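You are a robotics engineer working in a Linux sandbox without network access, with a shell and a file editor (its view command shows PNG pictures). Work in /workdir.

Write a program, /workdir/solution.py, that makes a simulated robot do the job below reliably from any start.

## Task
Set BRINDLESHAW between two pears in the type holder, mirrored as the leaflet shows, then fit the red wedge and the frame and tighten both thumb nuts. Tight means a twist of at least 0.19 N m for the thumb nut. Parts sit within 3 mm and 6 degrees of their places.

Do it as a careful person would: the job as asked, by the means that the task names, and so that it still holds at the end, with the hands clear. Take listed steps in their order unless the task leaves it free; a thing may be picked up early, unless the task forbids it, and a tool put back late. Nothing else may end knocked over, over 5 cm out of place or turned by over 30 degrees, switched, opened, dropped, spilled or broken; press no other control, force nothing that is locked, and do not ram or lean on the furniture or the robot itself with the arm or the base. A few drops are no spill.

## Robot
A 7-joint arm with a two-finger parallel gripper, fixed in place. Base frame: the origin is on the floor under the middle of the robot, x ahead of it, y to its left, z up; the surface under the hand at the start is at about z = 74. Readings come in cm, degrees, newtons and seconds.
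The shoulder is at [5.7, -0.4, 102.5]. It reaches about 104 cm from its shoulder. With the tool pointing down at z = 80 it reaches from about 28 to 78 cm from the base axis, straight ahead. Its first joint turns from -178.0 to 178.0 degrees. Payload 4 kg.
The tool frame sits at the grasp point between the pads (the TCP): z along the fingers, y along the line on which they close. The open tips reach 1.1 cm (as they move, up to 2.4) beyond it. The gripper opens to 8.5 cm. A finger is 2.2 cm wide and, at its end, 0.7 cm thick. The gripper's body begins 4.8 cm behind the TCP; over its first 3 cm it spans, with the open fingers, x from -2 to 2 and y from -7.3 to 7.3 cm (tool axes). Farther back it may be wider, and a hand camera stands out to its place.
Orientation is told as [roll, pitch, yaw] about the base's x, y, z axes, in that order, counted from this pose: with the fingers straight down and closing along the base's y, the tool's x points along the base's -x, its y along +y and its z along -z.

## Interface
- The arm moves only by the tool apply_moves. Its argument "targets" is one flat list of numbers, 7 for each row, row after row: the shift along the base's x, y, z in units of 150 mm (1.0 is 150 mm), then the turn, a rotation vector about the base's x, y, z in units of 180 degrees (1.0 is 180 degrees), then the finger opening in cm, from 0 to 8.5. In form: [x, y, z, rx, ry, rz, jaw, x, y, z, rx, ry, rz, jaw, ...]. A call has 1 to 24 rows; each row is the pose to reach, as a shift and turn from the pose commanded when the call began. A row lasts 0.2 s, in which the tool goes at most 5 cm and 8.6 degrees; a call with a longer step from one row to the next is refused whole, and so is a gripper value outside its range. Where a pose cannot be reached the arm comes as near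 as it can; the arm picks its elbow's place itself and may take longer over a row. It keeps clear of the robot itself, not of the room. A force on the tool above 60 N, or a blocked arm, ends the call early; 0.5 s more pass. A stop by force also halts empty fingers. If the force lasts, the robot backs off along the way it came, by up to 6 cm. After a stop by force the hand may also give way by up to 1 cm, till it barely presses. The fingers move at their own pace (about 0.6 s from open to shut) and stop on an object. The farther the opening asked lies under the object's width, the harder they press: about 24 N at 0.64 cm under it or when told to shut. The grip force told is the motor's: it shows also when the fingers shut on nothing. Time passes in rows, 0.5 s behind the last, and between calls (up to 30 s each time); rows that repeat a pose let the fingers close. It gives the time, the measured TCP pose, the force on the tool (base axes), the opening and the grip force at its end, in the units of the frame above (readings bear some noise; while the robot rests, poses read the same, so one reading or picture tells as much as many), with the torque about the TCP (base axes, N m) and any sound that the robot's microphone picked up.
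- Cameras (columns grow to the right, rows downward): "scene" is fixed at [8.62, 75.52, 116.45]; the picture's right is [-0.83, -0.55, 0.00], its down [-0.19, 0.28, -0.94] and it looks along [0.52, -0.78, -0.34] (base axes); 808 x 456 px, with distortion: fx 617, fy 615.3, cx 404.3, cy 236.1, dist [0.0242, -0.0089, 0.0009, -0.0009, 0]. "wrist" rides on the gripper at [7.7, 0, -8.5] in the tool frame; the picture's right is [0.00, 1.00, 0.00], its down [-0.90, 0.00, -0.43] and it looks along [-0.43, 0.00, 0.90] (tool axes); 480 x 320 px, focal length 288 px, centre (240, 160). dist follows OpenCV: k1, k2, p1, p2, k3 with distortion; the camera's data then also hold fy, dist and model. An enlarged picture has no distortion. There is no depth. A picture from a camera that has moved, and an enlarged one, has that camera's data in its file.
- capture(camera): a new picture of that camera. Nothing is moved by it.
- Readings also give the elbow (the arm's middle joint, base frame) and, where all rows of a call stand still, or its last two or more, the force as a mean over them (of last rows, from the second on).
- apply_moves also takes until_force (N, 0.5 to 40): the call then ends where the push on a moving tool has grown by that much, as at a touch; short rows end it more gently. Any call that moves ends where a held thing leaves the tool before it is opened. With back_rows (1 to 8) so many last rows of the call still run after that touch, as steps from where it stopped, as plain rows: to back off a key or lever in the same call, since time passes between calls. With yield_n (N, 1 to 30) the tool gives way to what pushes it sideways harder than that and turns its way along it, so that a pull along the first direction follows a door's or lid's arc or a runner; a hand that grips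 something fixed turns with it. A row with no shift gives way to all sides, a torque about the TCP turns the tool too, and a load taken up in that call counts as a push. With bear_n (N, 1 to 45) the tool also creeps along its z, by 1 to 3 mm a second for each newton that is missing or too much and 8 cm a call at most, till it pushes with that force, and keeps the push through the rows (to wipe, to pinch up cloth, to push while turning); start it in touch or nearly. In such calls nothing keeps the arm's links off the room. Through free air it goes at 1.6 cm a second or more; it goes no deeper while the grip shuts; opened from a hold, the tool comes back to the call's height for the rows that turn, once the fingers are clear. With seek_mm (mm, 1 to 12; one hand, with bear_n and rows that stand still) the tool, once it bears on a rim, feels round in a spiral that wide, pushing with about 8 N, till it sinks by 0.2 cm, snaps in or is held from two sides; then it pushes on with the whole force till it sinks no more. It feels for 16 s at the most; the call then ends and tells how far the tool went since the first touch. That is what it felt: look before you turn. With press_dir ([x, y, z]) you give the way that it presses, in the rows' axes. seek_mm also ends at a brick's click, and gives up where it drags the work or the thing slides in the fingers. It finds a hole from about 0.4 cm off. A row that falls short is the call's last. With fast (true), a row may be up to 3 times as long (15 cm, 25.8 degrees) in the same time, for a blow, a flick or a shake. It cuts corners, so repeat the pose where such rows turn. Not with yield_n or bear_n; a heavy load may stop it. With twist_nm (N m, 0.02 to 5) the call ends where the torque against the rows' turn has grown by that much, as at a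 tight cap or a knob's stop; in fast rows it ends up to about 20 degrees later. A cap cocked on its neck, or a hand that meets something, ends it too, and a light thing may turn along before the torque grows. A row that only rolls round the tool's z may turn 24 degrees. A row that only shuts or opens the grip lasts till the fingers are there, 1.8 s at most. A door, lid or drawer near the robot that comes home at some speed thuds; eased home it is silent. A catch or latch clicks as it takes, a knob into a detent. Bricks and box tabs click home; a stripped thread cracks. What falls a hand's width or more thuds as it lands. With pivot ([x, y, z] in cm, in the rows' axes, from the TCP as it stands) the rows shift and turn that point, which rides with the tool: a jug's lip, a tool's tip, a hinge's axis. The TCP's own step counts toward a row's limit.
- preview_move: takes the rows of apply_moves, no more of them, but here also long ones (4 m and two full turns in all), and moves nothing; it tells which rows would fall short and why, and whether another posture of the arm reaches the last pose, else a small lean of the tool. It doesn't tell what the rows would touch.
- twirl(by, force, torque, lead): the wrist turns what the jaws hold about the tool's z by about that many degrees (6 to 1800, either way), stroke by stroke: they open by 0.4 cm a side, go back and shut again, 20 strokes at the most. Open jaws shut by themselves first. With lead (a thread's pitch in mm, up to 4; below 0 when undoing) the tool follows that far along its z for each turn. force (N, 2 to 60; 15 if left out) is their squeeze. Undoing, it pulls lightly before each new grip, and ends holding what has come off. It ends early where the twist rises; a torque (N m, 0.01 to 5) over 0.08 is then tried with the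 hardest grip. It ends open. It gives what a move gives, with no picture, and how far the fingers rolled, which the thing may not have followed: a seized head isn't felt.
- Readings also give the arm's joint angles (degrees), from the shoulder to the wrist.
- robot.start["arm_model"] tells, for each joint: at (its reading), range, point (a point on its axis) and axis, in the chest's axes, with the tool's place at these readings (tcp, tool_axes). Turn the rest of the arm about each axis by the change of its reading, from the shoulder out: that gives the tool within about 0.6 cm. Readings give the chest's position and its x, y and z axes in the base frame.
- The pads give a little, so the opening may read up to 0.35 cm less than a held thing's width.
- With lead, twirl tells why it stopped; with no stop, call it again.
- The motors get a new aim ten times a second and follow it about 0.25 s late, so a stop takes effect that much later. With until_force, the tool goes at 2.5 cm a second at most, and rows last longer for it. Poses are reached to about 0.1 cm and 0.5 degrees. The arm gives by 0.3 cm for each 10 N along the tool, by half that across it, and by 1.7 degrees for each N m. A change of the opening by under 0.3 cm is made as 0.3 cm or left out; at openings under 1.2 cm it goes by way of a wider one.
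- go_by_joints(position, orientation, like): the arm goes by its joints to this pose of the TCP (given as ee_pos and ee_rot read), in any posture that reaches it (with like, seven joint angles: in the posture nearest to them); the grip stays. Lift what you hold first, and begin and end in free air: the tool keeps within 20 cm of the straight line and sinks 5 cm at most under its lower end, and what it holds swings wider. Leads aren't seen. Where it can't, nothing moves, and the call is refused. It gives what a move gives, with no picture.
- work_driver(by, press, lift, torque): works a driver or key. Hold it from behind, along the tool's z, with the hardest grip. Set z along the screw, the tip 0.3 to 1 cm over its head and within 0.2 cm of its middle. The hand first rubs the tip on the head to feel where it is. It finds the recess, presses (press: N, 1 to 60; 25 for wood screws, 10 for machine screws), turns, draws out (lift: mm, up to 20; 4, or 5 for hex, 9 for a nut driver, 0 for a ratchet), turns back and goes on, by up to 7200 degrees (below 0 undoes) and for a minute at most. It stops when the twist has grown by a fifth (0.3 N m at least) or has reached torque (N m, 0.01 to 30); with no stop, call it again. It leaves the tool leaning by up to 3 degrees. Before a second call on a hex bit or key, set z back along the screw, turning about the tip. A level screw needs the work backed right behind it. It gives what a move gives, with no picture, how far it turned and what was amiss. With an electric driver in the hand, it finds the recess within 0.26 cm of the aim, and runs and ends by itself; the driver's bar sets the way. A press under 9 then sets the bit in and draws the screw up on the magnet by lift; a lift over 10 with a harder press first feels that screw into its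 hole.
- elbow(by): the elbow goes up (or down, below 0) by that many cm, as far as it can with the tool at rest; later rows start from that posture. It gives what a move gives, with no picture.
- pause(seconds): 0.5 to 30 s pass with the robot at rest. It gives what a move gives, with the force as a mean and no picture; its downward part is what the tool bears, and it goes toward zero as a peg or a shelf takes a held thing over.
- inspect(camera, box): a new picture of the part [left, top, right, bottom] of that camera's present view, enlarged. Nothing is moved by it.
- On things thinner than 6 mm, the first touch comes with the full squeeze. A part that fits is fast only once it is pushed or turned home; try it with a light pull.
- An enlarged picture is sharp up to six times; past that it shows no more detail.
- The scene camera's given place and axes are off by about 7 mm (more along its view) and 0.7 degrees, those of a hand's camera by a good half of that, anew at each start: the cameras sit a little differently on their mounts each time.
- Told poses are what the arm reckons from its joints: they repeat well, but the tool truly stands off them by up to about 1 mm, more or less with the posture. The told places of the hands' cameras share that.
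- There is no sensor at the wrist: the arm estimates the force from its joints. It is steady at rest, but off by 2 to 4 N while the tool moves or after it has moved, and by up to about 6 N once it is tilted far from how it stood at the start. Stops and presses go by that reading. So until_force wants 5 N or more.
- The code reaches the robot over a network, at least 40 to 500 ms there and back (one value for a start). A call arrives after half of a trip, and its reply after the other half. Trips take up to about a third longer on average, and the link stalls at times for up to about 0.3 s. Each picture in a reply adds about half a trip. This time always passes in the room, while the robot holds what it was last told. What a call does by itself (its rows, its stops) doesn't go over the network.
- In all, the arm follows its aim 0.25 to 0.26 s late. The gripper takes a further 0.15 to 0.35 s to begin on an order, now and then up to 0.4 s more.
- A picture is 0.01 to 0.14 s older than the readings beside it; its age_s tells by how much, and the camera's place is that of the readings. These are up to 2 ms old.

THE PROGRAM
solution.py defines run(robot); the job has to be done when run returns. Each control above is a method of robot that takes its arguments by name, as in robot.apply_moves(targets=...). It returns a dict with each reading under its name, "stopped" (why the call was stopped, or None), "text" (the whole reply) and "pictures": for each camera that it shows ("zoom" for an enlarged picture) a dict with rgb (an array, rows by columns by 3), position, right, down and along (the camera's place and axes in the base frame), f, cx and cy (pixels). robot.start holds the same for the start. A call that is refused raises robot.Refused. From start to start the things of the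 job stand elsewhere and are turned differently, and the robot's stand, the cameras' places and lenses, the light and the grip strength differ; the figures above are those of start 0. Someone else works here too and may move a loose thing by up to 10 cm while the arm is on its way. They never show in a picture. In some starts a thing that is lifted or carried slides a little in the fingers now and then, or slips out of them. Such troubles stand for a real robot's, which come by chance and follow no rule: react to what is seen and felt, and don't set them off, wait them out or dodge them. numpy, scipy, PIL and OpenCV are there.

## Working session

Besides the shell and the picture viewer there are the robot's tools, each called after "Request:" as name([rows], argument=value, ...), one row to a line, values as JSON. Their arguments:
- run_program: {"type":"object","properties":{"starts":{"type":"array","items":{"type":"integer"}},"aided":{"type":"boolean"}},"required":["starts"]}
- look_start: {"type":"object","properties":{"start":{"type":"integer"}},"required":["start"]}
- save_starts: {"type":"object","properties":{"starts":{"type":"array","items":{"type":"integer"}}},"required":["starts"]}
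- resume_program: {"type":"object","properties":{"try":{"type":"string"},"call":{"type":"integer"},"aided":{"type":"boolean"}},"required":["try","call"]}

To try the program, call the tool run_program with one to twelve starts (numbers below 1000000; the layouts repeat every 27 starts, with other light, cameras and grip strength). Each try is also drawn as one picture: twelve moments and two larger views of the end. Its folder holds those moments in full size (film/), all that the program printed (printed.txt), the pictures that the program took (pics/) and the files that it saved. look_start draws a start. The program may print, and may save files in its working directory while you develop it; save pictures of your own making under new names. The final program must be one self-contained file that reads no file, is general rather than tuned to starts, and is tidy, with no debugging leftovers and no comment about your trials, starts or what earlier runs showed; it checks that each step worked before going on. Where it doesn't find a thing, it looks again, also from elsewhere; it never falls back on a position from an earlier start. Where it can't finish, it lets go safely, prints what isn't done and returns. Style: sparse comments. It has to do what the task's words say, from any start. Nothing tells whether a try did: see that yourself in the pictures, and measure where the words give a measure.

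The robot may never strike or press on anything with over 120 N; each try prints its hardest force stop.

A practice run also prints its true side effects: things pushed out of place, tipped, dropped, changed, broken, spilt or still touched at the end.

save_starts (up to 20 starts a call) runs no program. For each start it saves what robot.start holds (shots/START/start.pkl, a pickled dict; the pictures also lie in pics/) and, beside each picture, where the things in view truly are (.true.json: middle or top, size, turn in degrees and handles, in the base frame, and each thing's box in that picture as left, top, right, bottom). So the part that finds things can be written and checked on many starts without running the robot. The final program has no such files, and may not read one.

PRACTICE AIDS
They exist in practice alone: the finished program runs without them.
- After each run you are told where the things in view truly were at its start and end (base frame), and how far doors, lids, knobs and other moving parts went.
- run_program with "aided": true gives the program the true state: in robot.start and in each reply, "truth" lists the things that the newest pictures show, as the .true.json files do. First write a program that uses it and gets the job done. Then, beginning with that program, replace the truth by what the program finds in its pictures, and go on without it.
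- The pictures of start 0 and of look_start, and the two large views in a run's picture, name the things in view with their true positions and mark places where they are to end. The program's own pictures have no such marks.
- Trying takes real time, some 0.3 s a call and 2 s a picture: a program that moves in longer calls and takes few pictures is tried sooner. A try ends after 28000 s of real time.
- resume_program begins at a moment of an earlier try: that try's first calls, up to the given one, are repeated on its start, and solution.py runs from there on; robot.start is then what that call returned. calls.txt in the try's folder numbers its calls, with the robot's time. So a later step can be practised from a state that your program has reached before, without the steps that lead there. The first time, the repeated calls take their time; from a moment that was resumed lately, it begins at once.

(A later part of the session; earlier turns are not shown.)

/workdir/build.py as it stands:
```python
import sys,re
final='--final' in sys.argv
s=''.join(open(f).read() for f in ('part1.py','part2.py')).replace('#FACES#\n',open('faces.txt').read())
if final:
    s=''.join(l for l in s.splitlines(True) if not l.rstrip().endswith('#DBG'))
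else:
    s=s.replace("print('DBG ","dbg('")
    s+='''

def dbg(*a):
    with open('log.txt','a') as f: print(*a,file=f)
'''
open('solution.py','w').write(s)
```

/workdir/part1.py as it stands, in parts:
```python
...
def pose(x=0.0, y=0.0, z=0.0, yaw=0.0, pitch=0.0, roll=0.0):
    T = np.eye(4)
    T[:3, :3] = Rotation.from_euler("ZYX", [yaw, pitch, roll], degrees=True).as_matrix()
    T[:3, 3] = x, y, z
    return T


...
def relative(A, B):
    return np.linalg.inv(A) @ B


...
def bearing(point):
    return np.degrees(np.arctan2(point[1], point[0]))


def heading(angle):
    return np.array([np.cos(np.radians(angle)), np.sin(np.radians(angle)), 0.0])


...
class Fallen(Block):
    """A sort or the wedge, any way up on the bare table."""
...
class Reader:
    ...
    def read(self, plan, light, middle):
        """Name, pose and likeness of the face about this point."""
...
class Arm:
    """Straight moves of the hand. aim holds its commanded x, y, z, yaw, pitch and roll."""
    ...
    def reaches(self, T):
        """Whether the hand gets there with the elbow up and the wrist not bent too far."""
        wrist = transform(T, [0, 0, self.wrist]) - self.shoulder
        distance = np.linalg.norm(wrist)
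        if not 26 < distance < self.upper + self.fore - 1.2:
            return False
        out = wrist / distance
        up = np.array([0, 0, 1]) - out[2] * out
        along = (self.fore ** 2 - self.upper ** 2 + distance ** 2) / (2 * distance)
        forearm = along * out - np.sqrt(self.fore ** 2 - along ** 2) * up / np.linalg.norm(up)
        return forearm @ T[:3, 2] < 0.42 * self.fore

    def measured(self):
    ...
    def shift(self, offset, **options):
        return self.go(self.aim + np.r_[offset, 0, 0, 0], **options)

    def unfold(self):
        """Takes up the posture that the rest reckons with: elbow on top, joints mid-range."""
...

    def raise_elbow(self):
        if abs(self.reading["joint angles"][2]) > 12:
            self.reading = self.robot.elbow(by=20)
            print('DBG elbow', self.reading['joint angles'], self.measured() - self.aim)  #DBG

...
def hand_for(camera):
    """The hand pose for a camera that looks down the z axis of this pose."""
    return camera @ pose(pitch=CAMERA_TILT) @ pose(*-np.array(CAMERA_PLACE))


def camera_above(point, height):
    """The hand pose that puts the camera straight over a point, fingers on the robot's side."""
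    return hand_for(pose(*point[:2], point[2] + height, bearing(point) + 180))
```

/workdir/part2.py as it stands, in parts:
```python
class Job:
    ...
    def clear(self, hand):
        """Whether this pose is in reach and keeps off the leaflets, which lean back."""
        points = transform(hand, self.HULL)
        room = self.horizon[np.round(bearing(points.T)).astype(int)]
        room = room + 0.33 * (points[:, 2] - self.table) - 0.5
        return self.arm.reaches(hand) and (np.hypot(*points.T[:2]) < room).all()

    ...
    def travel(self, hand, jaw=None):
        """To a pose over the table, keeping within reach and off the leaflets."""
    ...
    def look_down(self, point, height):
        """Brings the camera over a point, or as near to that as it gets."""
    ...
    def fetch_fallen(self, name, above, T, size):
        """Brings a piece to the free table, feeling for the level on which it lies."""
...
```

```bash
cd /workdir && cat part2.py | head -400
```

```text
class Job:
    # Points on the outside of the gripper, its camera and the wrist, in the hand's axes.
    HULL = np.array([[x, side * y, z] for side in (-1, 1) for x, y, z in (
        (2, 6.8, 5), (-2, 6.8, 5), (-10.3, 2.5, 8), (3.3, 3.3, 10), (-9, 4.5, 18))])

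    def __init__(self, robot):
        self.arm, self.reader = Arm(robot), Reader()
        self.table, self.holder = TABLE_GUESS, None
        self.horizon = np.full(360, 200.0)  # by bearing, how far off the leaflets' feet stand
        self.sightings = []
        self.held = self.grip = self.held_width = None
        self.blocked_grasps = []
        self.wedge_fell = False
        self.fitted = []

    # Getting about

    def clear(self, hand):
        """Whether this pose is in reach and keeps off the leaflets, which lean back."""
        points = transform(hand, self.HULL)
        room = self.horizon[np.round(bearing(points.T)).astype(int)]
        room = room + 0.33 * (points[:, 2] - self.table) - 0.5
        return self.arm.reaches(hand) and (np.hypot(*points.T[:2]) < room).all()

    def carry_height(self):
        return self.table + PLATE_HEIGHT + 2.8

    def travel(self, hand, jaw=None):
        """To a pose over the table, keeping within reach and off the leaflets."""
        start, goal = self.arm.aim.copy(), unwound(hand)
        radius = min(58, self.horizon.min() - 12)
        upright = [np.r_[aim[:4], 0, 0] for aim in (start, goal)]
        around = [np.r_[radius * heading(bearing(aim))[:2], aim[2:]]
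                  for aim in (start, (start + goal) / 2, goal)]
        for stops in ([], upright, around):
            route = [start, *stops, goal]
            if all(self.clear(pose(*a + k * (b - a)))
                   for a, b in zip(route, route[1:]) for k in np.arange(1, 20) / 20):
                break
        for stop in route[1:]:
            self.checked(self.arm.go(stop, jaw, rest=2 if stop is goal else 0))

    def holding(self):
        return self.held and self.arm.reading["width"] > self.held_width - 0.4

    def checked(self, arrived):
        if self.held and not self.holding():
            raise Trouble(f"{self.held.name} left the fingers")
        if not arrived:
            raise Trouble(f"a move ended early ({self.arm.reading['stopped'] or 'out of reach'})")

    def rise(self):
        low = self.carry_height() + 3.5 - self.arm.aim[2]
        if low > 0:
            self.arm.shift([0, 0, low], step=2)

    # Looking

    def look_down(self, point, height):
        """Brings the camera over a point, or as near to that as it gets."""
        point = np.r_[point[:2], self.table]
        easy = np.r_[55 * heading(bearing(point))[:2], self.table]
        for share in np.linspace(0, 1, 25):
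            hand = camera_above(point + share * (easy - point), height)
            if self.clear(hand):
                break
        self.travel(hand, None if self.held else 8.5)
        self.arm.raise_elbow()

    def sweep(self, radius):
        views, bearings = [], np.arange(-54, 49, 17)
        for angle in bearings if bearing(self.arm.aim) < 0 else bearings[::-1]:
            self.look_down(radius * heading(angle), 47)
            views += [self.arm.picture(), self.arm.enlarged([120, 0, 360, 160]),
                      self.arm.enlarged([120, 125, 360, 285])]
        return views

    def survey(self):
        """Finds the holder, calibrates the camera on it and notes where things lie."""
        self.arm.unfold()
        for radius, angle in itertools.product((50, 58, 44), (-12, 14, -38)):
            self.look_down(radius * heading(angle), 47)
            view = self.arm.picture()
            shares = view.rgb / (view.rgb.mean(-1, keepdims=True) + 1e-3)
            self.arm.tint *= np.median(shares[:200], axis=(0, 1))
            if any(self.measure_holder(T)
                   for _, T, _ in find_bars(view, "holder", self.table + PLATE_HEIGHT)):
                break
        else:
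            raise Stuck("the type holder was not found")
        self.look_down(self.holder[:3, 3], 47)
        views = self.sweep(61)
        for view in views[::3]:
            self.note_leaflets(view)
        for view in views:
            self.note(view)
        print('DBG holder', numbers(self.holder), numbers(self.arm.mount), self.arm.tint, 'horizon', self.horizon[np.arange(-50, 50, 5)].round())  #DBG
        print('DBG seen', ' '.join(f'{n}({T[0,3]:.0f},{T[1,3]:.0f})' for n, T, q in self.sightings))  #DBG
        import pickle; pickle.dump(dict(holder=self.holder, mount=self.arm.mount, tint=self.arm.tint, horizon=self.horizon, sightings=self.sightings, start={k: v for k, v in self.arm.robot.start.items() if k != 'pictures'}), open('state.pkl', 'wb'))  #DBG

    def measure_holder(self, rough):
        if wrap(numbers(rough)[3] - bearing(rough[:, 3])) > 0:
            rough = rough @ pose(yaw=180)
        views = []
        stances = [(0, 0, 7), (0, 30, -7), (-90, 30, -7), (-90, 0, 7), (-180, 0, 7), (-180, 30, -7)]
        for side in (-1, 1):
            end = transform(rough, [13 * side, 0, 0])
            for yaw, pitch, aside in stances[::-side]:
                camera = pose(*end, numbers(rough)[3] + yaw, pitch - CAMERA_TILT)
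                hand = hand_for(camera @ pose(0, aside * side, 18))
                if self.clear(hand):
                    self.travel(hand)
                    views.append(self.arm.picture(end, 8))
        if len(views) < 8:
            return False
        mount, holder, quality = calibrate(views, rough)
        print('DBG calibrated', len(views), quality)  #DBG
        if quality < 0.75:
            return False
        self.arm.mount, self.holder, self.table = mount, holder, holder[2, 3] - PLATE_HEIGHT
        return True

    def note_leaflets(self, view):
        """They are the large white things behind the holder."""
        if abs(view.pose[1, 3] - self.holder[1, 3]) > 36:
            return
        plan = Plan(view, self.table, 0.2)
        low, high = plan.rgb.min(-1), plan.rgb.max(-1)
        grey = low > 0.84 * high
        white = np.uint8(grey & (low > 1.6 * np.median(low[grey])))
        white = cv2.morphologyEx(white, cv2.MORPH_OPEN, plan.disc(0.5))
        count, labels = cv2.connectedComponents(white)
        for label in range(1, count):
            points = plan.points(np.argwhere(labels == label)[:, ::-1])
            behind = transform(np.linalg.inv(self.holder), points)[:, 1].min() > 12
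            if behind and np.ptp(points, axis=0).max() > 6:
                np.minimum.at(self.horizon, np.round(bearing(points.T)).astype(int),
                              np.hypot(*points.T[:2]))

    def detect(self, view, names, level=0.0):
        """Name, rough pose and likeness of the loose parts that stand this far over the table."""
        floor, found = self.table + level, []
        if set(names) & set(FACES):
            found += self.reader.find(view, floor + TRAY_FLOOR)
        if "fallen" in names:
            found += [("fallen", T, 0.5) for T, _, _ in find_fallen(view, floor, YELLOW)]
        if "wedge" in names:
            found += find_wedges(view, floor + TRAY_FLOOR)
        if "nut" in names:
            found += find_nuts(view, floor)
        if "frame" in names:
            found += find_bars(view, "frame", floor + REST_HEIGHT)
        return [(name, T, likeness) for name, T, likeness in found
                if name in names and np.hypot(*T[:2, 3]) < self.horizon[round(bearing(T[:, 3]))]
                and not self.is_fitted(name, view, T)]

    def is_fitted(self, name, view, T):
        """Whether a sighting lies on the line of sight to a part that is in place already."""
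        places = [place for other, place in self.fitted if other == name]
        return any(np.linalg.norm(view.on_plane(view.project(PARTS[name].top(place)[None]),
                                                PARTS[name].top(T)[2])[0, :2] - T[:2, 3]) < 1
                   for place in places)

    def note(self, view):
        names = [*PARTS, "fallen"] if view.focal > 1.5 * FOCAL else ["frame"]
        for sighting in self.detect(view, names):
            self.remember(*sighting)

    def remember(self, name, T, likeness=1.0):
        rivals = [s for s in self.sightings if s[0] == name and apart(s[1], T) < 1.5 and likeness < 1]
        self.forget(name, T)
        self.sightings.insert(0, max([(name, T, likeness)] + rivals, key=lambda s: s[2]))

    def forget(self, name, T):
        self.sightings = [s for s in self.sightings if s[0] != name or apart(s[1], T) > 1.5]

    def glance(self, point):
        self.look_down(point, 40)
        self.note(self.arm.picture())
        for box in ([0, 10, 270, 190], [210, 10, 480, 190], [120, 125, 360, 285]):
            self.note(self.arm.enlarged(box))

    def candidates(self, name):
        """Where a part may lie: where it was last seen, then as ever wider searches show."""
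        names = (name, "fallen") if name in FACES else (name,)
        last = next((T for seen, T, _ in self.sightings if seen == name), None)
        if last is None:
            last = self.holder
        else:
            self.forget(name, last)
            yield last
        for radius in (None, 61, 48, 72, 38):
            if radius is None:
                self.glance(last[:3, 3])
            else:
                for view in self.sweep(radius):
                    self.note(view)
            known = [s for s in self.sightings if s[0] in names]
            known.sort(key=lambda s: apart(s[1], last) + 8 * (s[0] == "fallen"))
            print('DBG candidates', name, radius, [(s[0], s[1][:2, 3].round(1).tolist()) for s in known])  #DBG
            for seen, T, _ in known[:6]:
                self.forget(seen, T)
                yield T

    def examine(self, part, rough):
        """The exact pose of a part that should lie under the fingers, or None."""
        if part.name == "frame":
            view, found = self.arm.enlarged(FRAME_VIEW), [rough]
            slack, reach = (0.4, 0.4, 0.3, 8, 0.5, 2), 0.6
        else:
            view = self.arm.picture(part.top(rough), 5)
            level = rough[2, 3] - self.table - TRAY_FLOOR * (part.name != "nut")
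            found = [T for _, T, _ in self.detect(view, [part.name], level)] + [rough]
            slack, reach = (0.4, 0.4, 0.3, 8 * bool(part.turn), 0, 0), 0.3
        for guess in found:
            turns = range(0, 180, 30) if part.name == "wedge" else (0,)
            T, quality = max((fit([view], part, guess @ pose(yaw=yaw), slack, reach) for yaw in turns),
                             key=lambda result: result[1])
            if quality > 0.65:
                if part.name in "NS" and relative(rough, T)[0, 0] < 0:
                    T = T @ pose(yaw=180)
                print('DBG examine', part.name, numbers(T), round(quality, 2))  #DBG
                return T
        print('DBG examine failed', part.name, numbers(rough), len(found), quality)  #DBG
        return None

    def held_pose(self, view=None):
        """The pose of what the fingers hold, as the camera shows it."""
        part, hand = self.held.held(), self.arm.hand()
        if view is None and part.name == "frame":
            view = self.arm.enlarged(FRAME_VIEW)
        elif view is None:
            view = self.arm.picture(transform(hand @ self.grip, [0, 0, 0.7 * part.height]), 4.5)
        turn = bool(part.turn)
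        slack = (0.05, 0.05, 0.05, 0.5 * turn, 0.3, 0.2)
        T, quality = fit([view], part, hand @ self.grip, slack, 0.2)
        best = T, quality + 0.05
        slides = itertools.product((0, -0.4, 0.4, -0.8, 0.8), (0, -0.5), (0, -15, 15))
        for x, z, pitch in slides:
            guess = hand @ pose(x, 0, z - 2, 0, pitch) @ pose(z=2) @ self.grip
            slack = (0.4, 0.1, 0.3, 1.0 * turn, 5, 0.3)
            best = max(best, fit([view], part, guess, slack, 0.3), key=lambda result: result[1])
            if best[1] > 0.8:
                break
        print('DBG held', part.name, numbers(relative(self.grip, relative(hand, best[0]))), round(best[1], 2), 'tight', round(quality, 2), 'SLID' * bool(quality + 0.05 < best[1]), self.arm.reading['time_s'])  #DBG
        if best[1] < 0.5:
            raise Trouble(f"{part.name} is not seen in the fingers")
        self.grip = relative(hand, best[0])
        return best[0]

    # Taking and putting down

    def working_grasps(self, part, T):
        """Upright grasps from which a part can be fitted, the best first."""
        height = part.tips + tip_reach(part.depth)
        if part.name == "nut":
            out = bearing(T[:, 3]) - numbers(T)[3]
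            return [T @ pose(z=height, yaw=out + yaw)
                    for yaw in (180, 150, 210, 120, 240, 90, 270, 60, 300, 30, 330)]
        if part.name == "frame":
            # Off its middle, so that the camera sees an end of the window.
            return [T @ pose(yaw=yaw) @ pose(-3.5, 0, height) for yaw in (0, 180)]
        # The pads stay behind the side that will meet the line.
        margin = 0.25 if part.name == "wedge" else 0.08
        return [T @ pose(min(0, part.width / 2 - margin - PAD_HALF), 0, height, yaw)
                for yaw in (0, 180)]

    def fetching_grasps(self, part, T):
        """Grasps and their widths for parts that are hemmed in, far off or near a leaflet."""
        out = bearing(T[:, 3]) + 180 - numbers(T)[3]
        if part.name == "frame":
            options = []
        elif part.name == "nut":
            options = [(out + yaw, part.depth) for yaw in (0, -25, 25, -50, 50)]
        else:
            yaws = sorted((0, 90, 180, 270), key=lambda yaw: abs(wrap(yaw - out)))[:2]
            options = [(yaw, part.width if yaw % 180 else part.depth) for yaw in yaws]
        return [(T @ pose(yaw=yaw) @ pose(0.5 if pitch else PAD_HALF, 0, 0.7 * part.tips, 0, pitch)
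                 @ pose(-PAD_HALF, 0, tip_reach(width)), width)
                for pitch in (CAMERA_TILT, 35, 0) for yaw, width in options]

    def hover(self, hand, T):
        return lifted(hand, max(self.carry_height() - T[2, 3], 3))

    def plan_grasp(self, part, T, above):
        """The part's pose, the hand's, the width to grip, and whether it can be fitted so."""
        if part.turn == 180 and relative(self.holder, T)[0, 0] < 0:
            T = T @ pose(yaw=180)
        options = [(hand, part.depth, True) for hand in self.working_grasps(part, T)]
        options += [(hand, width, False) for hand, width in self.fetching_grasps(part, T)]
        options = [(hand, width, working) for hand, width, working in options
                   if abs(wrap(numbers(hand)[3] - bearing(hand[:, 3]))) > 20
                   and self.clear(hand) and self.clear(self.hover(hand, T))]
        if not options:
            raise Stuck(f"{part.name} is out of reach")

        def hindrance(option):
            hand, width, _ = option
            failures = sum(apart(hand, other) < 1 and abs(relative(hand, other)[1, 1]) > 0.95
                           for other in self.blocked_grasps)
            if part.name == "frame" or T[2, 3] > self.table + 1.2:
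                return failures
            feet = transform(hand, [[x, side * (width / 2 + y), -tip_reach(width)]
                                    for side in (-1, 1) for x in np.linspace(-1.3, 1.3, 9)
                                    for y in np.linspace(0.4, 1.6, 5)])
            feet[:, 2] = T[2, 3]
            return failures + max(0.1, clutter(above, T[:3, 3], feet))

        print('DBG crowding', np.array([hindrance(o) for o in options]))  #DBG
        return T, *min(options, key=hindrance)

    def approach(self, part, rough):
        """Brings the open hand over a part; gives its grasp, or None if it does not stand there."""
        self.look_down(rough[:3, 3], 40 if part.name == "frame" else 26)
        above = self.arm.picture(part.top(rough), 40 if part.name == "frame" else 18)
        for level in (0, PLATE_HEIGHT, PLATE_HEIGHT + 1.5):
            found = [T for _, T, _ in self.detect(above, [part.name], level)]
            if found:
                break
        else:
            print('DBG not seen from above', part.name, numbers(rough))  #DBG
            return None
        T = min(found, key=lambda T: apart(T, rough))
        if part.name in "NS":
            self.look_down(T[:3, 3], 21)
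            T = right_way_up(self.arm.picture(part.top(T), 3), part, T)
        for _ in range(3):
            self.forget(part.name, T)
            T, hand, width, _ = self.plan_grasp(part, T, above)
            self.travel(self.hover(hand, T), width + 1.2)
            T = self.examine(part, T)
            if T is None:
                return None
            plan = self.plan_grasp(part, T, above)
            off = numbers(relative(hand, plan[1]))
            if np.abs(off[:3]).max() < 1.2 and np.abs(off[3:]).max() < 10:
                return plan
        return None

    def find(self, part):
        for rough in self.candidates(part.name):
            plan = None if part.name == "wedge" and self.wedge_fell else self.approach(part, rough)
            if not plan and part.name in LINE:
                rough = self.rescue(part, rough)
                plan = rough is not None and self.approach(part, rough)
            if plan:
                return plan
        raise Stuck(f"{part.name} was not found")

    def grasp(self, part, T, hand, width):
        """Comes down from over a part, shuts the fingers on it and lifts it."""
        self.remember(part.name, T)
        self.checked(self.arm.adjust(lifted(hand, 2.4), jaw=width + 1.0, step=1.5, rest=0))
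        if not self.arm.adjust(hand, step=0.5, until_force=8):
            self.blocked_grasps.append(hand)
            raise Trouble(f"the fingers met something on their way to {part.name}")
        reading = self.arm.set_jaw(width - 0.8)
        print('DBG gripped', part.name, reading, self.arm.reading['grasp_force'], self.arm.aim, self.arm.reading['wrist_force'], self.arm.reading['time_s'])  #DBG
        if abs(reading - width + 0.1) > 0.3:
            self.blocked_grasps.append(hand)
            raise Trouble(f"the fingers did not close on {part.name}")
        self.forget(part.name, T)
        self.held, self.held_width, self.grip = part, reading, relative(hand, T)
        self.checked(self.arm.adjust(self.hover(hand, T), step=1.5))

    def take(self, part):
        """Ends with the part lifted in a grasp from which it can be fitted."""
        for _ in range(3):
            T, hand, width, working = self.find(part)
            self.grasp(part, T, hand, width)
            if working:
                return
            self.put_aside()
        raise Trouble(f"{part.name} could not be brought into reach")

    def facing(self, T, yaw):
        """Pose T turned so that the hand, with the held part there, has this yaw."""
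        return T @ pose(yaw=yaw - numbers(T @ np.linalg.inv(self.grip))[3])

    def carry(self, T):
        """Brings the held part to hover over pose T."""
        self.travel(self.hover(T @ np.linalg.inv(self.grip), T))

    def bring(self, T, height, **options):
        """Moves the held part to this height over pose T; False if it touched something."""
        arrived = self.arm.adjust(lifted(T, height) @ np.linalg.inv(self.grip), **options)
        self.checked(True)
        print('DBG  bring', round(height, 2), arrived, numbers(relative(T, pose(*self.arm.measured()) @ self.grip)), self.arm.reading['wrist_force'])  #DBG
        return arrived

    def height_over(self, T):
        return (pose(*self.arm.measured()) @ self.grip)[2, 3] - T[2, 3]

    def release(self):
        self.remember(self.held.name, self.arm.hand() @ self.grip)
        self.held = None
        self.arm.set_jaw(self.held_width + 1.0)
```

```bash
cd /workdir && cat part2.py | tail -n +401
```

```text
    def put_aside(self):
        """Stands the held part on the free table in front of the holder; gives that place."""
        spots = [transform(self.holder, [x, -11.5, -PLATE_HEIGHT]) for x in (0, 7, -7, 13, -13)]
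        spot = max(spots, key=lambda spot: min(
            [6] + [np.linalg.norm(spot[:2] - T[:2, 3]) for _, T, _ in self.sightings]))
        if self.held.name == "frame":
            goals = [self.holder @ pose(0, -11.5, -PLATE_HEIGHT)]
        else:
            yaws = (270, 90) if lean(self.grip) > 45 else (180, 225, 135, 270, 90)
            goals = [self.facing(pose(*spot), bearing(spot) + yaw) for yaw in yaws]
        goal = max(goals, key=lambda T: self.clear(T @ np.linalg.inv(self.grip)))
        self.carry(goal)
        if self.held.top_edges is not None:
            with contextlib.suppress(Trouble):
                self.held_pose()
        if self.bring(goal, 1.0, step=0.5, rest=0, until_force=7):
            self.bring(goal, -0.8, step=0.15, until_force=5)
        self.release()
        self.rise()
        return goal

    # Pieces that have fallen over

    def locate_fallen(self, part, rough):
        """An overhead view of a fallen piece near this place, its pose there and its size."""
        for _ in range(3):
            self.look_down(rough[:3, 3], 26)
            above = self.arm.picture(rough[:3, 3], 18)
            found = find_fallen(above, self.table, RED if part.name == "wedge" else YELLOW)
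            if not found:
                return None
            T, length, width = min(found, key=lambda f: apart(f[0], rough))
            print('DBG fallen', numbers(T), length, width)  #DBG
            if apart(T, rough) < 1.5:
                return above, T, (length, width)
            rough = T
        return None

    def rescue(self, part, rough):
        """Stands a fallen piece up on the free table; gives its place, or None if none is there."""
        found = self.locate_fallen(part, rough)
        if found is None:
            return None
        place = self.fetch_fallen(part.name, *found)
        model = Fallen(part)
        for _ in range(4):
            found = self.locate_fallen(part, place)
            if found is None:
                return place
            self.forget(part.name, place)
            place, views = found[1], []
            for yaw in sorted(range(0, 360, 90), key=lambda yaw: unwound(place @ pose(yaw=yaw))[3]):
                self.travel(place @ pose(yaw=yaw) @ pose(0, 0, 1, 0, -15) @ pose(z=8), 4)
                views.append(self.arm.picture(transform(place, [0, 0, 1]), 5))
            T = resting_pose(views, model, place)
            if lean(T) < 45:
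                self.wedge_fell &= part.name != "wedge"
                return T
            place = self.tumble(model, T, place)
        raise Trouble(f"{part.name} could not be stood up")

    def fetch_fallen(self, name, above, T, size):
        """Brings a piece to the free table, feeling for the level on which it lies."""
        lump = Part(name, (*size, 2.0), 0.2, None)
        T, hand, width, _ = self.plan_grasp(lump, T, above)
        self.remember(name, T)
        self.travel(self.hover(hand, T), width + 1.4)
        if not self.arm.adjust(hand, step=0.4, until_force=7):
            self.arm.shift([0, 0, 0.3])
        reading = self.arm.set_jaw(max(0, width - 1.2))
        print('DBG fetch fallen', reading, self.arm.reading['grasp_force'], self.arm.aim)  #DBG
        if abs(reading - width) > 0.7:
            self.blocked_grasps.append(hand)
            raise Trouble(f"the fingers did not close on the fallen {name}")
        self.forget(name, T)
        self.held, self.held_width, self.grip = lump, reading, relative(hand, T)
        self.rise()
        return self.put_aside()

    def tumble(self, model, T, place):
        """Sets a piece down again a quarter turn nearer to upright."""
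        corners = model.box(T)
        middle = pose(*corners.mean(0)[:2], self.table, numbers(place)[3])
        # Its top has to point along -x, the side that comes up.
        base = min((middle @ pose(yaw=yaw) for yaw in range(0, 360, 90)),
                   key=lambda B: B[:3, 0] @ T[:3, 2] + 0.1 * B[:3, 0] @ heading(bearing(T[:, 3])))
        length, width, height = np.ptp(transform(np.linalg.inv(base), corners), axis=0)
        hand = base @ pose(length / 2 - 2.4, 0, 0.12, 0, -20) @ pose(PAD_HALF, 0, tip_reach(width))
        self.travel(self.hover(hand, base), width + 1.2)
        turned = base @ pose(length / 2, 0, height / 2, 0, -90)
        self.grasp(Part(model.name, (height, width, length), 0, None), turned, hand, width)
        return self.put_aside()

    # The steps

    def place(self, index):
        return self.holder @ place_in_slot(index)

    def done_with(self, name, T):
        self.forget(name, T)
        self.fitted.append((name, T))

    def offset_in_slot(self, index):
        """How far a piece in view is from its place, or None if it does not sit there."""
        part, goal = PARTS[LINE[index]], self.place(index)
        view = self.arm.picture(part.top(goal), 4.5)
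        T, quality = fit([view], part.face(), goal, (0.3, 0.1, 0, 3, 0, 0), 0.3)
        off = numbers(relative(goal, T))
        print('DBG set', part.name, off, round(quality, 2))  #DBG
        return off if quality > 0.45 and abs(off[0]) < 0.2 and abs(off[1]) < 0.15 else None

    def set_piece(self, index):
        part = PARTS[LINE[index]]
        self.take(part)
        self.carry(self.place(index) @ pose(-4, -8))
        for aside in (0, 0.08, -0.08, 0.16, -0.16):
            goal = self.place(index) @ pose(y=aside)
            self.carry(goal @ pose(x=-4))
            self.held_pose()
            beside = goal @ pose(x=-abs(aside) if part.name == "wedge" else -0.3)
            self.checked(self.bring(beside, 2.9, step=1.5))
            if self.bring(beside, 1.0, step=0.8, until_force=8):
                self.bring(beside, 0.15, step=0.2, until_force=12)
            if self.height_over(goal) < 0.4:
                break
            print('DBG BLOCKED')  #DBG
            self.rise()
        else:
            raise Trouble(f"{part.name} does not go into the slot")
        self.bring(goal, 0.15, step=0.1, until_force=8)
        self.bring(goal, -0.5, step=0.1, until_force=7)
        self.release()
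        self.arm.shift([0, 0, 3], step=1)
        off = self.offset_in_slot(index)
        if off is None:
            raise Trouble(f"{part.name} does not sit in its place")
        self.done_with(part.name, self.place(index))
        if part.name != "wedge":
            self.holder = self.holder @ pose(y=0.4 * off[1])

    def review_line(self):
        """Strikes pieces off the line's end until one is found to sit in its place."""
        while 0 < len(self.fitted) < len(LINE):
            name, place = self.fitted[-1]
            self.travel(self.hover(place @ pose(z=3.3), place), 4)
            if self.offset_in_slot(len(self.fitted) - 1) is not None:
                break
            self.remember(*self.fitted.pop())

    def align_frame(self, nudge):
        """Steers the held frame over the line as the camera shows both; gives its goal."""
        goal, line = self.holder @ nudge, line_of_faces()
        for _ in range(4):
            self.checked(self.bring(goal, 2.0, step=0.3))
            view = self.arm.enlarged([6, 0, 474, 312])
            T, quality = fit([view], line, self.holder, (0.1, 0.1, 0, 0, 0, 0), 0.15)
            print('DBG line', numbers(relative(self.holder, T)), quality)  #DBG
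            if quality > 0.5:
                goal = self.holder @ pose(y=relative(self.holder, T)[1, 3]) @ nudge
            off = numbers(relative(goal, self.held_pose(view)))
            print('DBG frame off', off)  #DBG
            if (np.abs(off[[0, 1, 3, 4]]) < [0.04, 0.02, 0.1, 0.5]).all():
                break
        return goal

    def fit_frame(self):
        frame = PARTS["frame"]
        self.take(frame)
        self.carry(self.holder)
        self.held_pose()
        for x, y, yaw in ((0, 0, 0), (0.04, 0, 0), (0, 0.03, 0), (0, -0.03, 0), (0, 0, 0.15),
                          (0, 0, -0.15), (-0.06, 0, 0), (0.08, 0, 0), (0, 0.06, 0), (0, -0.06, 0)):
            goal = self.align_frame(pose(0.03 + x, y, 0, yaw))
            self.bring(goal, -0.4, step=0.15, until_force=7)
            if self.height_over(goal) < 0.2:
                break
            print('DBG frame blocked')  #DBG
            self.checked(self.arm.shift([0, 0, 2.4 - self.height_over(goal)], step=0.5))
            self.held_pose()
        else:
            raise Trouble("the frame does not go over the line")
        self.release()
        self.rise()
        self.look_down(self.holder[:3, 3], 30)
        T, quality = fit([self.arm.picture()], frame, self.holder, (0.3, 0.3, 0.3, 1, 1, 0), 0.3)
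        print('DBG frame sits', numbers(relative(self.holder, T)), quality)  #DBG
        if quality < 0.5 or np.abs(relative(self.holder, T)[:3, 3]).max() > 0.4:
            raise Trouble("the frame does not sit in its place")
        self.done_with("frame", self.holder)

    def nut_height(self, seat, height):
        """How far over its seat the nut on a stud stands."""
        nut, guess = PARTS["nut"], lifted(seat, height)
        T, quality = fit([self.arm.picture(nut.top(guess), 5)], nut, guess,
                         (0.04, 0.04, 0.5, 0, 1, 1), 0.4)
        print('DBG nut', numbers(relative(seat, T)), round(quality, 2))  #DBG
        if quality < 0.5 or apart(T, seat) > 0.2 or lean(T) > 4:
            raise Trouble("the nut does not sit on its stud")
        return T[2, 3] - seat[2, 3]

    def fit_nut(self, side):
        nut = PARTS["nut"]
        seat = self.holder @ pose(side * STUD_PLACE, 0, PARTS["frame"].height)
        self.take(nut)
        goal = self.facing(seat, bearing(seat[:, 3]) + 290)
        self.carry(lifted(goal, 1))
        self.held_pose()
        self.checked(self.bring(goal, 1.4, step=0.5))
        self.bring(goal, 0.2, step=0.15, until_force=6)
        height = self.height_over(goal)
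        for k in range(1, 4):
            self.bring(goal @ pose(yaw=-70 * k), height - 0.1 - 0.02 * k, rest=0)
        self.release()

        def turn(height, **options):
            level = seat[2, 3] + height + 0.2 + tip_reach(nut.width)
            self.arm.go(np.r_[seat[:2, 3], level, self.arm.aim[3], 0, 0])
            return self.arm.twirl(**options)

        height = self.nut_height(seat, height)
        for _ in range(7):
            stopped = turn(height, by=1080, force=15, torque=0.15, lead=1.0)
            height = self.nut_height(seat, height - 0.1)
            if stopped and height < 0.15:
                break
        else:
            raise Stuck("a thumb nut does not run down")
        for _ in range(3):
            if turn(0, by=120, force=60, torque=0.4) or turn(0, by=90, force=60, torque=0.22):
                break
        else:
            print("A thumb nut may not be tight: the fingers slip on it")
        self.done_with("nut", seat)
        self.rise()

    def next_step(self):
        done = len(self.fitted)
        if self.holder is None or not (self.sightings or self.fitted):
            self.survey()
        elif done < len(LINE):
            self.set_piece(done)
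        elif done == len(LINE):
            self.fit_frame()
        else:
            self.fit_nut(1 if done == len(LINE) + 1 else -1)

    def let_go(self):
        """Ends with empty fingers, clear of the work."""
        if self.holding():
            self.rise()
            self.put_aside()
        elif self.held:
            self.wedge_fell |= self.held.name == "wedge"
            self.remember(self.held.name, pose(*self.arm.aim[:2], self.table))
            self.held = None
        else:
            self.arm.set_jaw(self.arm.reading["width"] + 1)
        self.rise()

    def run(self):
        troubles, unsettled = collections.Counter(), False
        while len(self.fitted) < len(ORDER):
            try:
                if unsettled:
                    self.let_go()
                    self.review_line()
                    unsettled = False
                self.next_step()
            except (Trouble, self.arm.robot.Refused) as trouble:
                print(f"Trying again: {trouble}")
                print('DBG TROUBLE', trouble, self.arm.reading['time_s'], self.arm.aim, self.arm.reading['joint angles'])  #DBG
                troubles[len(self.fitted)] += 1
                unsettled = True
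                if troubles[len(self.fitted)] > 7:
                    raise Stuck(f"{ORDER[len(self.fitted)]} failed eight times") from trouble


def run(robot):
    np.set_printoptions(precision=2, suppress=True, linewidth=200)  #DBG
    job = Job(robot)
    try:
        job.run()
        print("Done: the line is set and wedged, the frame is on and both nuts are tightened.")
    except Stuck as reason:
        with contextlib.suppress(Trouble, robot.Refused):
            job.let_go()
        print(f"Stopped: {reason}. Not fitted: {', '.join(ORDER[len(job.fitted):])}.")
    with contextlib.suppress(robot.Refused):
        job.arm.shift([0, 0, max(0, job.table + 22 - job.arm.aim[2])])
```

View /workdir/start0/pics/000_scene.png

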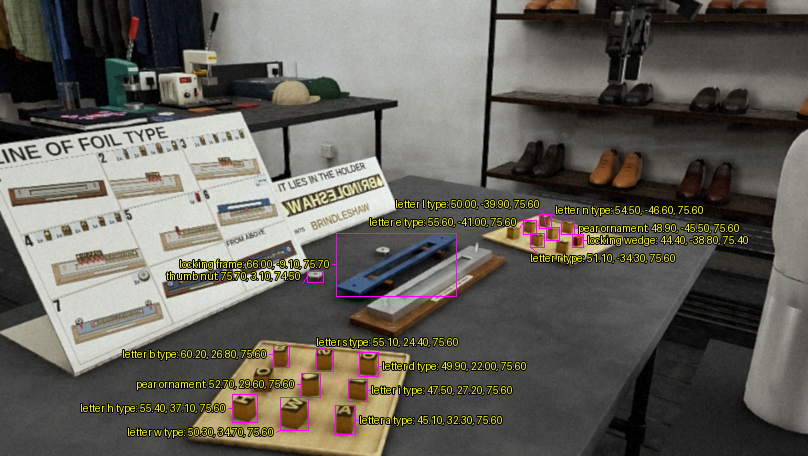

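```bash
cd /workdir && grep -n -E "elbow|TROUBLE" runs/022_start5/log.txt | head -60; cat tmp/off.py; python3 - <<'E'
import pickle
s=pickle.load(open('shots/0/start.pkl','rb'))
import pprint
pprint.pprint(s['arm_model'])
E
```

```text
1:elbow [-30.4, 39.5, 13.3, 86.2, -19.8, 30.7, 19.2] [-0.02  0.04  0.01  0.14  0.1   0.3 ]
7:TROUBLE * left the fingers 104.9 [ 46.46  -5.06  84.   263.79  70.     0.  ] [-64.0, 68.7, -36.6, 92.4, -24.4, 69.0, 137.1]
15:elbow [10.5, 8.6, 12.2, 140.9, -21.9, 5.9, 22.2] [-0.02  0.03  0.02 -0.23 -0.3  -0.1 ]
37:TROUBLE B left the fingers 254.2 [ 56.46   1.94  87.   271.96  60.     0.  ] [-44.7, 64.0, -37.4, 78.1, -22.6, 71.0, 123.0]
43:TROUBLE B left the fingers 276.2 [ 44.86  -0.08  81.96 180.2   -0.2   -0.1 ] [16.2, 31.2, 22.9, 116.0, -19.9, 36.7, 20.2]
45:elbow [11.6, 8.4, 13.9, 141.4, -30.0, 5.7, 31.0] [-0.03 -0.04  0.05  0.1  -0.   -0.1 ]
47:elbow [11.6, 8.4, 13.9, 141.4, -30.0, 5.7, 31.0] [-0.03 -0.04  0.05  0.1  -0.   -0.1 ]
53:elbow [13.2, 8.6, 15.8, 141.2, -32.8, 6.2, 33.7] [-0.04 -0.01 -0.04 -0.03 -0.2  -0.3 ]
70:elbow [-24.6, 31.4, 9.8, 102.0, -19.2, 22.1, 21.0] [ 0.03 -0.07  0.04  0.4   0.4   0.  ]
76:TROUBLE R left the fingers 424.5 [ 62.47  -0.07  87.   199.94  40.    30.  ] [44.9, 42.5, 44.8, 124.1, -4.4, -17.4, -5.6]
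78:elbow [-7.6, 26.9, -10.0, 111.1, 16.1, 17.4, -14.4] [ 0.04 -0.05  0.01  0.36  0.1   0.2 ]
101:TROUBLE I left the fingers 495.7 [ 47.54  25.76  83.4  197.6    0.1   -0.2 ] [25.5, 38.4, -9.5, 94.8, 7.8, 47.3, -20.7]
112:TROUBLE I left the fingers 555.9 [ 45.89  -0.83  81.15 134.8  -20.1    0.2 ] [-5.3, 41.2, 7.5, 98.5, -18.4, 59.1, -21.4]
125:elbow [-20.5, 10.1, -22.3, 139.9, 35.5, 6.6, -34.9] [ 0.05  0.01  0.02  0.17 -0.2  -0.2 ]
126:elbow [-20.5, 10.1, -22.3, 139.9, 35.5, 6.6, -34.9] [ 0.05  0.01  0.02  0.17 -0.2  -0.2 ]
141:elbow [-42.6, 45.4, -14.0, 75.0, 14.7, 35.9, -6.9] [-0.02  0.05  0.01  0.16 -0.3   0.  ]
142:elbow [-41.7, 48.9, -12.1, 78.0, 15.5, 28.9, -8.0] [-0.05  0.05 -0.05  0.15 -0.    0.  ]
157:TROUBLE N left the fingers 728.8 [ 52.51  26.94  86.   257.16  50.     0.  ] [-34.3, 65.8, -67.5, 111.4, 42.6, 14.0, 36.0]
159:elbow [31.8, 23.6, 1.1, 116.6, 4.1, 14.0, -7.1] [-0.   -0.04 -0.02  0.44  0.3   0.  ]
167:elbow [-17.4, 9.7, -18.7, 140.4, 33.2, 5.7, -32.6] [-0.03 -0.05 -0.    0.17  0.1  -0.1 ]
173:elbow [33.4, 9.6, 38.3, 141.9, 123.8, -8.6, -122.6] [-0.03  0.02 -0.04  0.07  0.1   0.2 ]
174:elbow [33.4, 9.6, 38.3, 141.9, 123.8, -8.6, -122.6] [-0.03  0.02 -0.04  0.07  0.1   0.2 ]
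175:elbow [-11.2, 21.5, -13.8, 141.1, 144.6, 9.3, -144.3] [-0.03  0.05 -0.05  0.12 -0.    0.1 ]
181:TROUBLE a move ended early (out of reach) 838.6 [ 47.36   0.1   82.62 113.3   -0.1    0.1 ] [41.6, 93.1, 118.3, 111.7, 98.2, -117.5, -175.3]
186:elbow [57.1, 63.9, 117.4, 142.6, 100.7, -85.0, -87.2] [ 0.08  0.05 -0.01  0.4   0.4   0.1 ]
187:elbow [53.8, 67.6, 103.8, 143.5, 88.0, -81.1, -85.1] [ 0.07  0.03 -0.01  0.36  0.4   0.1 ]
193:TROUBLE N left the fingers 877.6 [ 47.49  -0.01  82.61 115.1    0.5    0.2 ] [45.0, 84.8, 109.1, 111.7, 102.4, -105.1, -175.5]
195:elbow [61.7, 33.2, 88.3, 138.5, 101.1, -41.9, -97.2] [-0.01 -0.03 -0.02  0.01 -0.   -0.1 ]
196:elbow [23.9, 22.4, 31.2, 141.6, 61.3, -14.4, -60.6] [ 0.02 -0.02  0.01  0.07  0.   -0.1 ]
209:elbow [62.0, 20.9, 30.1, 124.4, 140.2, -14.9, -145.8] [ 0.01 -0.02 -0.    0.22 -0.   -0.2 ]
215:TROUBLE D left the fingers 949.9 [ 51.99   5.94  87.   306.52  50.     0.  ] [-10.9, 57.8, 3.1, 67.0, 147.6, -96.9, -31.2]
217:elbow [24.0, 16.7, 20.2, 129.6, 145.5, -10.9, -146.6] [ 0.01 -0.01 -0.01  0.18  0.1  -0.1 ]
import sys,glob,json,re; sys.path.insert(0,'.')
from solution import *
np.set_printoptions(precision=2,suppress=True,linewidth=170)
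def pics(run):
    out=[]
    for f in sorted(glob.glob(f'runs/{run}/pics/*.png'),key=lambda f:int(f.split('/')[-1].split('_')[0])):
        if f.split('/')[-1].startswith('000'): continue
        d=json.load(open(f[:-4]+'.json')); d['rgb']=cv2.imread(f)[:,:,::-1]; d['file']=f; out.append(d)
    return out
def truth(st):
    T=json.load(open(f'shots/{st%27}/pics/000_scene.true.json'))['things']
    nm=lambda n: n[7].upper() if n.startswith('letter') else '*' if n[0]=='p' else n.split()[-1]
    return [(nm(t['name']),np.array(t['centre']),t['yaw']) for t in T]
import pickle
def pic(run,n):
    f=glob.glob(f'runs/{run}/pics/{n:03d}_*.png')[0]
    d=json.load(open(f[:-4]+'.json')); d['rgb']=cv2.imread(f)[:,:,::-1]; return d
def overlay(view,part,T,scale=2,gain=1,reach=0.15):
    im=cv2.resize(np.clip(view.rgb[:,:,::-1]*gain,0,255).astype(np.uint8),None,fx=scale,fy=scale,interpolation=cv2.INTER_CUBIC)
    for p in view.project(transform(T,part.edges(view,T)[:,:3])):
        cv2.circle(im,tuple(np.round(((p+.5)*scale-.5)*16).astype(int)),20,(0,255,0),-1,cv2.LINE_AA,4)
    for p in Match(view,part,T,reach).pixels:
        cv2.circle(im,tuple(np.round(((p+.5)*scale-.5)*16).astype(int)),16,(255,255,0),-1,cv2.LINE_AA,4)
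    return im
{'at': [-39.26, 13.9, 4.22, 83.63, -1.06, 82.51, -136.5],
 'axis': [[0.0, 0.0, 1.0],
          [0.6328, 0.7743, 0.0],
          [-0.186, 0.152, -0.9707],
          [0.6864, 0.727, -0.0177],
          [-0.7193, 0.6824, 0.1304],
          [0.6883, 0.7254, 0.0006],
          [-0.0004, -0.0004, 1.0]],
 'point': [[6.0, 0.0, -12.84],
           [5.66, -0.42, 0.0],
           [9.17, -4.11, 20.42],
           [13.52, -6.84, 40.83],
           [28.95, -20.6, 38.1],
           [36.58, -27.82, 36.72],
           [36.6, -27.8, 19.98]],
 'range': [[-175.0, 175.0],
           [-126.0, 126.0],
           [-175.0, 175.0],
           [2.0, 145.0],
           [-175.0, 175.0],
           [-117.0, 117.0],
           [-175.0, 175.0]],
 'slides': [False, False, False, False, False, False, False],
 'tcp': [36.6, -27.79, 5.77],
 'tool_axes': [[-1.0, 0.0, -0.0004],
               [0.0, 1.0, 0.0004],
               [0.0004, 0.0004, -1.0]]}
```

```bash
cd /workdir && cp part1.py tmp/part1_v3.py && cp part2.py tmp/part2_v3.py && python3 - <<'E'
s=open('part1.py').read()
s=s.replace('''        """Whether the hand gets there with the elbow up and the wrist not bent too far."""
''','''        """Whether the hand gets there with the elbow up and the wrist bent, but not too far."""
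''')
s=s.replace('''        up = np.array([0, 0, 1]) - out[2] * out
        along = (self.fore ** 2 - self.upper ** 2 + distance ** 2) / (2 * distance)
        forearm = along * out - np.sqrt(self.fore ** 2 - along ** 2) * up / np.linalg.norm(up)
        return forearm @ T[:3, 2] < 0.42 * self.fore
''','''        across = heading(bearing(wrist) - 90)
        along = (self.fore ** 2 - self.upper ** 2 + distance ** 2) / (2 * distance * self.fore)
        forearm = along * out - np.sqrt(1 - along ** 2) * np.cross(across, out)
        return forearm @ T[:3, 2] < 0.42 and np.cross(forearm, T[:3, 2]) @ across > 0.22
''')
s=s.replace('''def camera_above(point, height):
    """The hand pose that puts the camera straight over a point, fingers on the robot's side."""
    return hand_for(pose(*point[:2], point[2] + height, bearing(point) + 180))''','''def camera_above(point, height, yaw):
    """The hand pose for a camera straight over a point; at yaw 180 it is on the robot's side."""
    return hand_for(pose(*point[:2], point[2] + height, bearing(point) + yaw))''')
s=s.replace('''    def raise_elbow(self):
''','''    def is_folded(self):
        _, shoulder, upper, _, fore, wrist, _ = self.reading["joint angles"]
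        return abs(upper) > 80 or abs(fore) > 90 or wrist < 0 or shoulder < -30

    def raise_elbow(self):
''')
open('part1.py','w').write(s)
s=open('part2.py').read()
s=s.replace('''        for share in np.linspace(0, 1, 25):
            hand = camera_above(point + share * (easy - point), height)
            if self.clear(hand):
                break
        self.travel(hand, None if self.held else 8.5)
''','''        for share, yaw in itertools.product(np.linspace(0, 1, 25), (180, 250)):
            hand = camera_above(point + share * (easy - point), height, yaw)
            if self.clear(hand):
                break
        if self.arm.is_folded():
            self.arm.shift([0, 0, max(0, self.table + 30 - self.arm.aim[2])])
            self.arm.unfold()
        self.travel(hand, 8.5)
''')
open('part2.py','w').write(s)
E
grep -n "look_down" part2.py; python3 build.py; python3 - <<'E'
import sys; sys.path.insert(0,'/workdir')
import os; os.chdir('/workdir/tmp')
from solution import *
import pickle
class R: start=pickle.load(open('/workdir/shots/0/start.pkl','rb'))
a=Arm(R)
for h in (21,26,30,40,47):
    print(h,[(r,[y for y in (180,250) if a.reaches(camera_above(np.array([r,0,74]),h,y))]) for r in range(32,84,4)])
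print([ (r,a.reaches(pose(r,0,77.5,180))) for r in range(28,84,4)])
print([ (r,a.reaches(pose(r,0,77.5,180,25.5))) for r in range(28,90,4)])
E
```

```text
61:    def look_down(self, point, height):
78:            self.look_down(radius * heading(angle), 47)
87:            self.look_down(radius * heading(angle), 47)
96:        self.look_down(self.holder[:3, 3], 47)
183:        self.look_down(point, 40)
319:        self.look_down(rough[:3, 3], 40 if part.name == "frame" else 26)
330:            self.look_down(T[:3, 3], 21)
430:            self.look_down(rough[:3, 3], 26)
587:        self.look_down(self.holder[:3, 3], 30)
21 [(32, [250]), (36, [250]), (40, [250]), (44, [250]), (48, [250]), (52, [250]), (56, [250]), (60, [250]), (64, [250]), (68, [180, 250]), (72, [180, 250]), (76, [180, 250]), (80, [180, 250])]
26 [(32, [250]), (36, [250]), (40, [250]), (44, [250]), (48, [250]), (52, [250]), (56, [250]), (60, [180, 250]), (64, [180, 250]), (68, [180, 250]), (72, [180, 250]), (76, [180, 250]), (80, [180, 250])]
30 [(32, [250]), (36, [250]), (40, [250]), (44, [180, 250]), (48, [180, 250]), (52, [180, 250]), (56, [180, 250]), (60, [180, 250]), (64, [180, 250]), (68, [180, 250]), (72, [180, 250]), (76, [180, 250]), (80, [180])]
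40 [(32, [180, 250]), (36, [180, 250]), (40, [180, 250]), (44, [180, 250]), (48, [180, 250]), (52, [180, 250]), (56, [180, 250]), (60, [180, 250]), (64, [180, 250]), (68, [180, 250]), (72, [180, 250]), (76, [180, 250]), (80, [180])]
47 [(32, [180, 250]), (36, [180, 250]), (40, [180, 250]), (44, [180, 250]), (48, [180, 250]), (52, [180, 250]), (56, [180, 250]), (60, [180, 250]), (64, [180, 250]), (68, [180, 250]), (72, [180, 250]), (76, [180]), (80, [180])]
[(28, False), (32, np.False_), (36, np.True_), (40, np.True_), (44, np.True_), (48, np.True_), (52, np.True_), (56, np.True_), (60, np.True_), (64, np.True_), (68, np.True_), (72, np.True_), (76, np.True_), (80, False)]
[(28, False), (32, False), (36, False), (40, False), (44, False), (48, np.False_), (52, np.False_), (56, np.False_), (60, np.False_), (64, np.False_), (68, np.False_), (72, np.True_), (76, np.True_), (80, np.True_), (84, np.True_), (88, np.True_)]
```

```bash
cd /workdir && python3 - <<'E'
s=open('part2.py').read()
s=s.replace('''40 if part.name == "frame" else 26)''','''40 if part.name == "frame" else 31)''')
s=s.replace('''self.look_down(rough[:3, 3], 26)''','''self.look_down(rough[:3, 3], 31)''')
s=s.replace('''self.look_down(self.holder[:3, 3], 30)''','''self.look_down(self.holder[:3, 3], 31)''')
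s=s.replace('''        place = self.fetch_fallen(part.name, *found)
        model = Fallen(part)
''','''        place, model = found[1], Fallen(part)
        x, y = relative(self.holder, place)[:2, 3]
        if abs(x) > 14 or not -15 < y < -9:
            place = self.fetch_fallen(part.name, *found)
''')
s=s.replace('''            name, place = self.fitted[-1]
            self.travel''','''            place = self.fitted[-1][1]
            self.travel''')
open('part2.py','w').write(s)
E
python3 build.py
```

```text
(no output)
```

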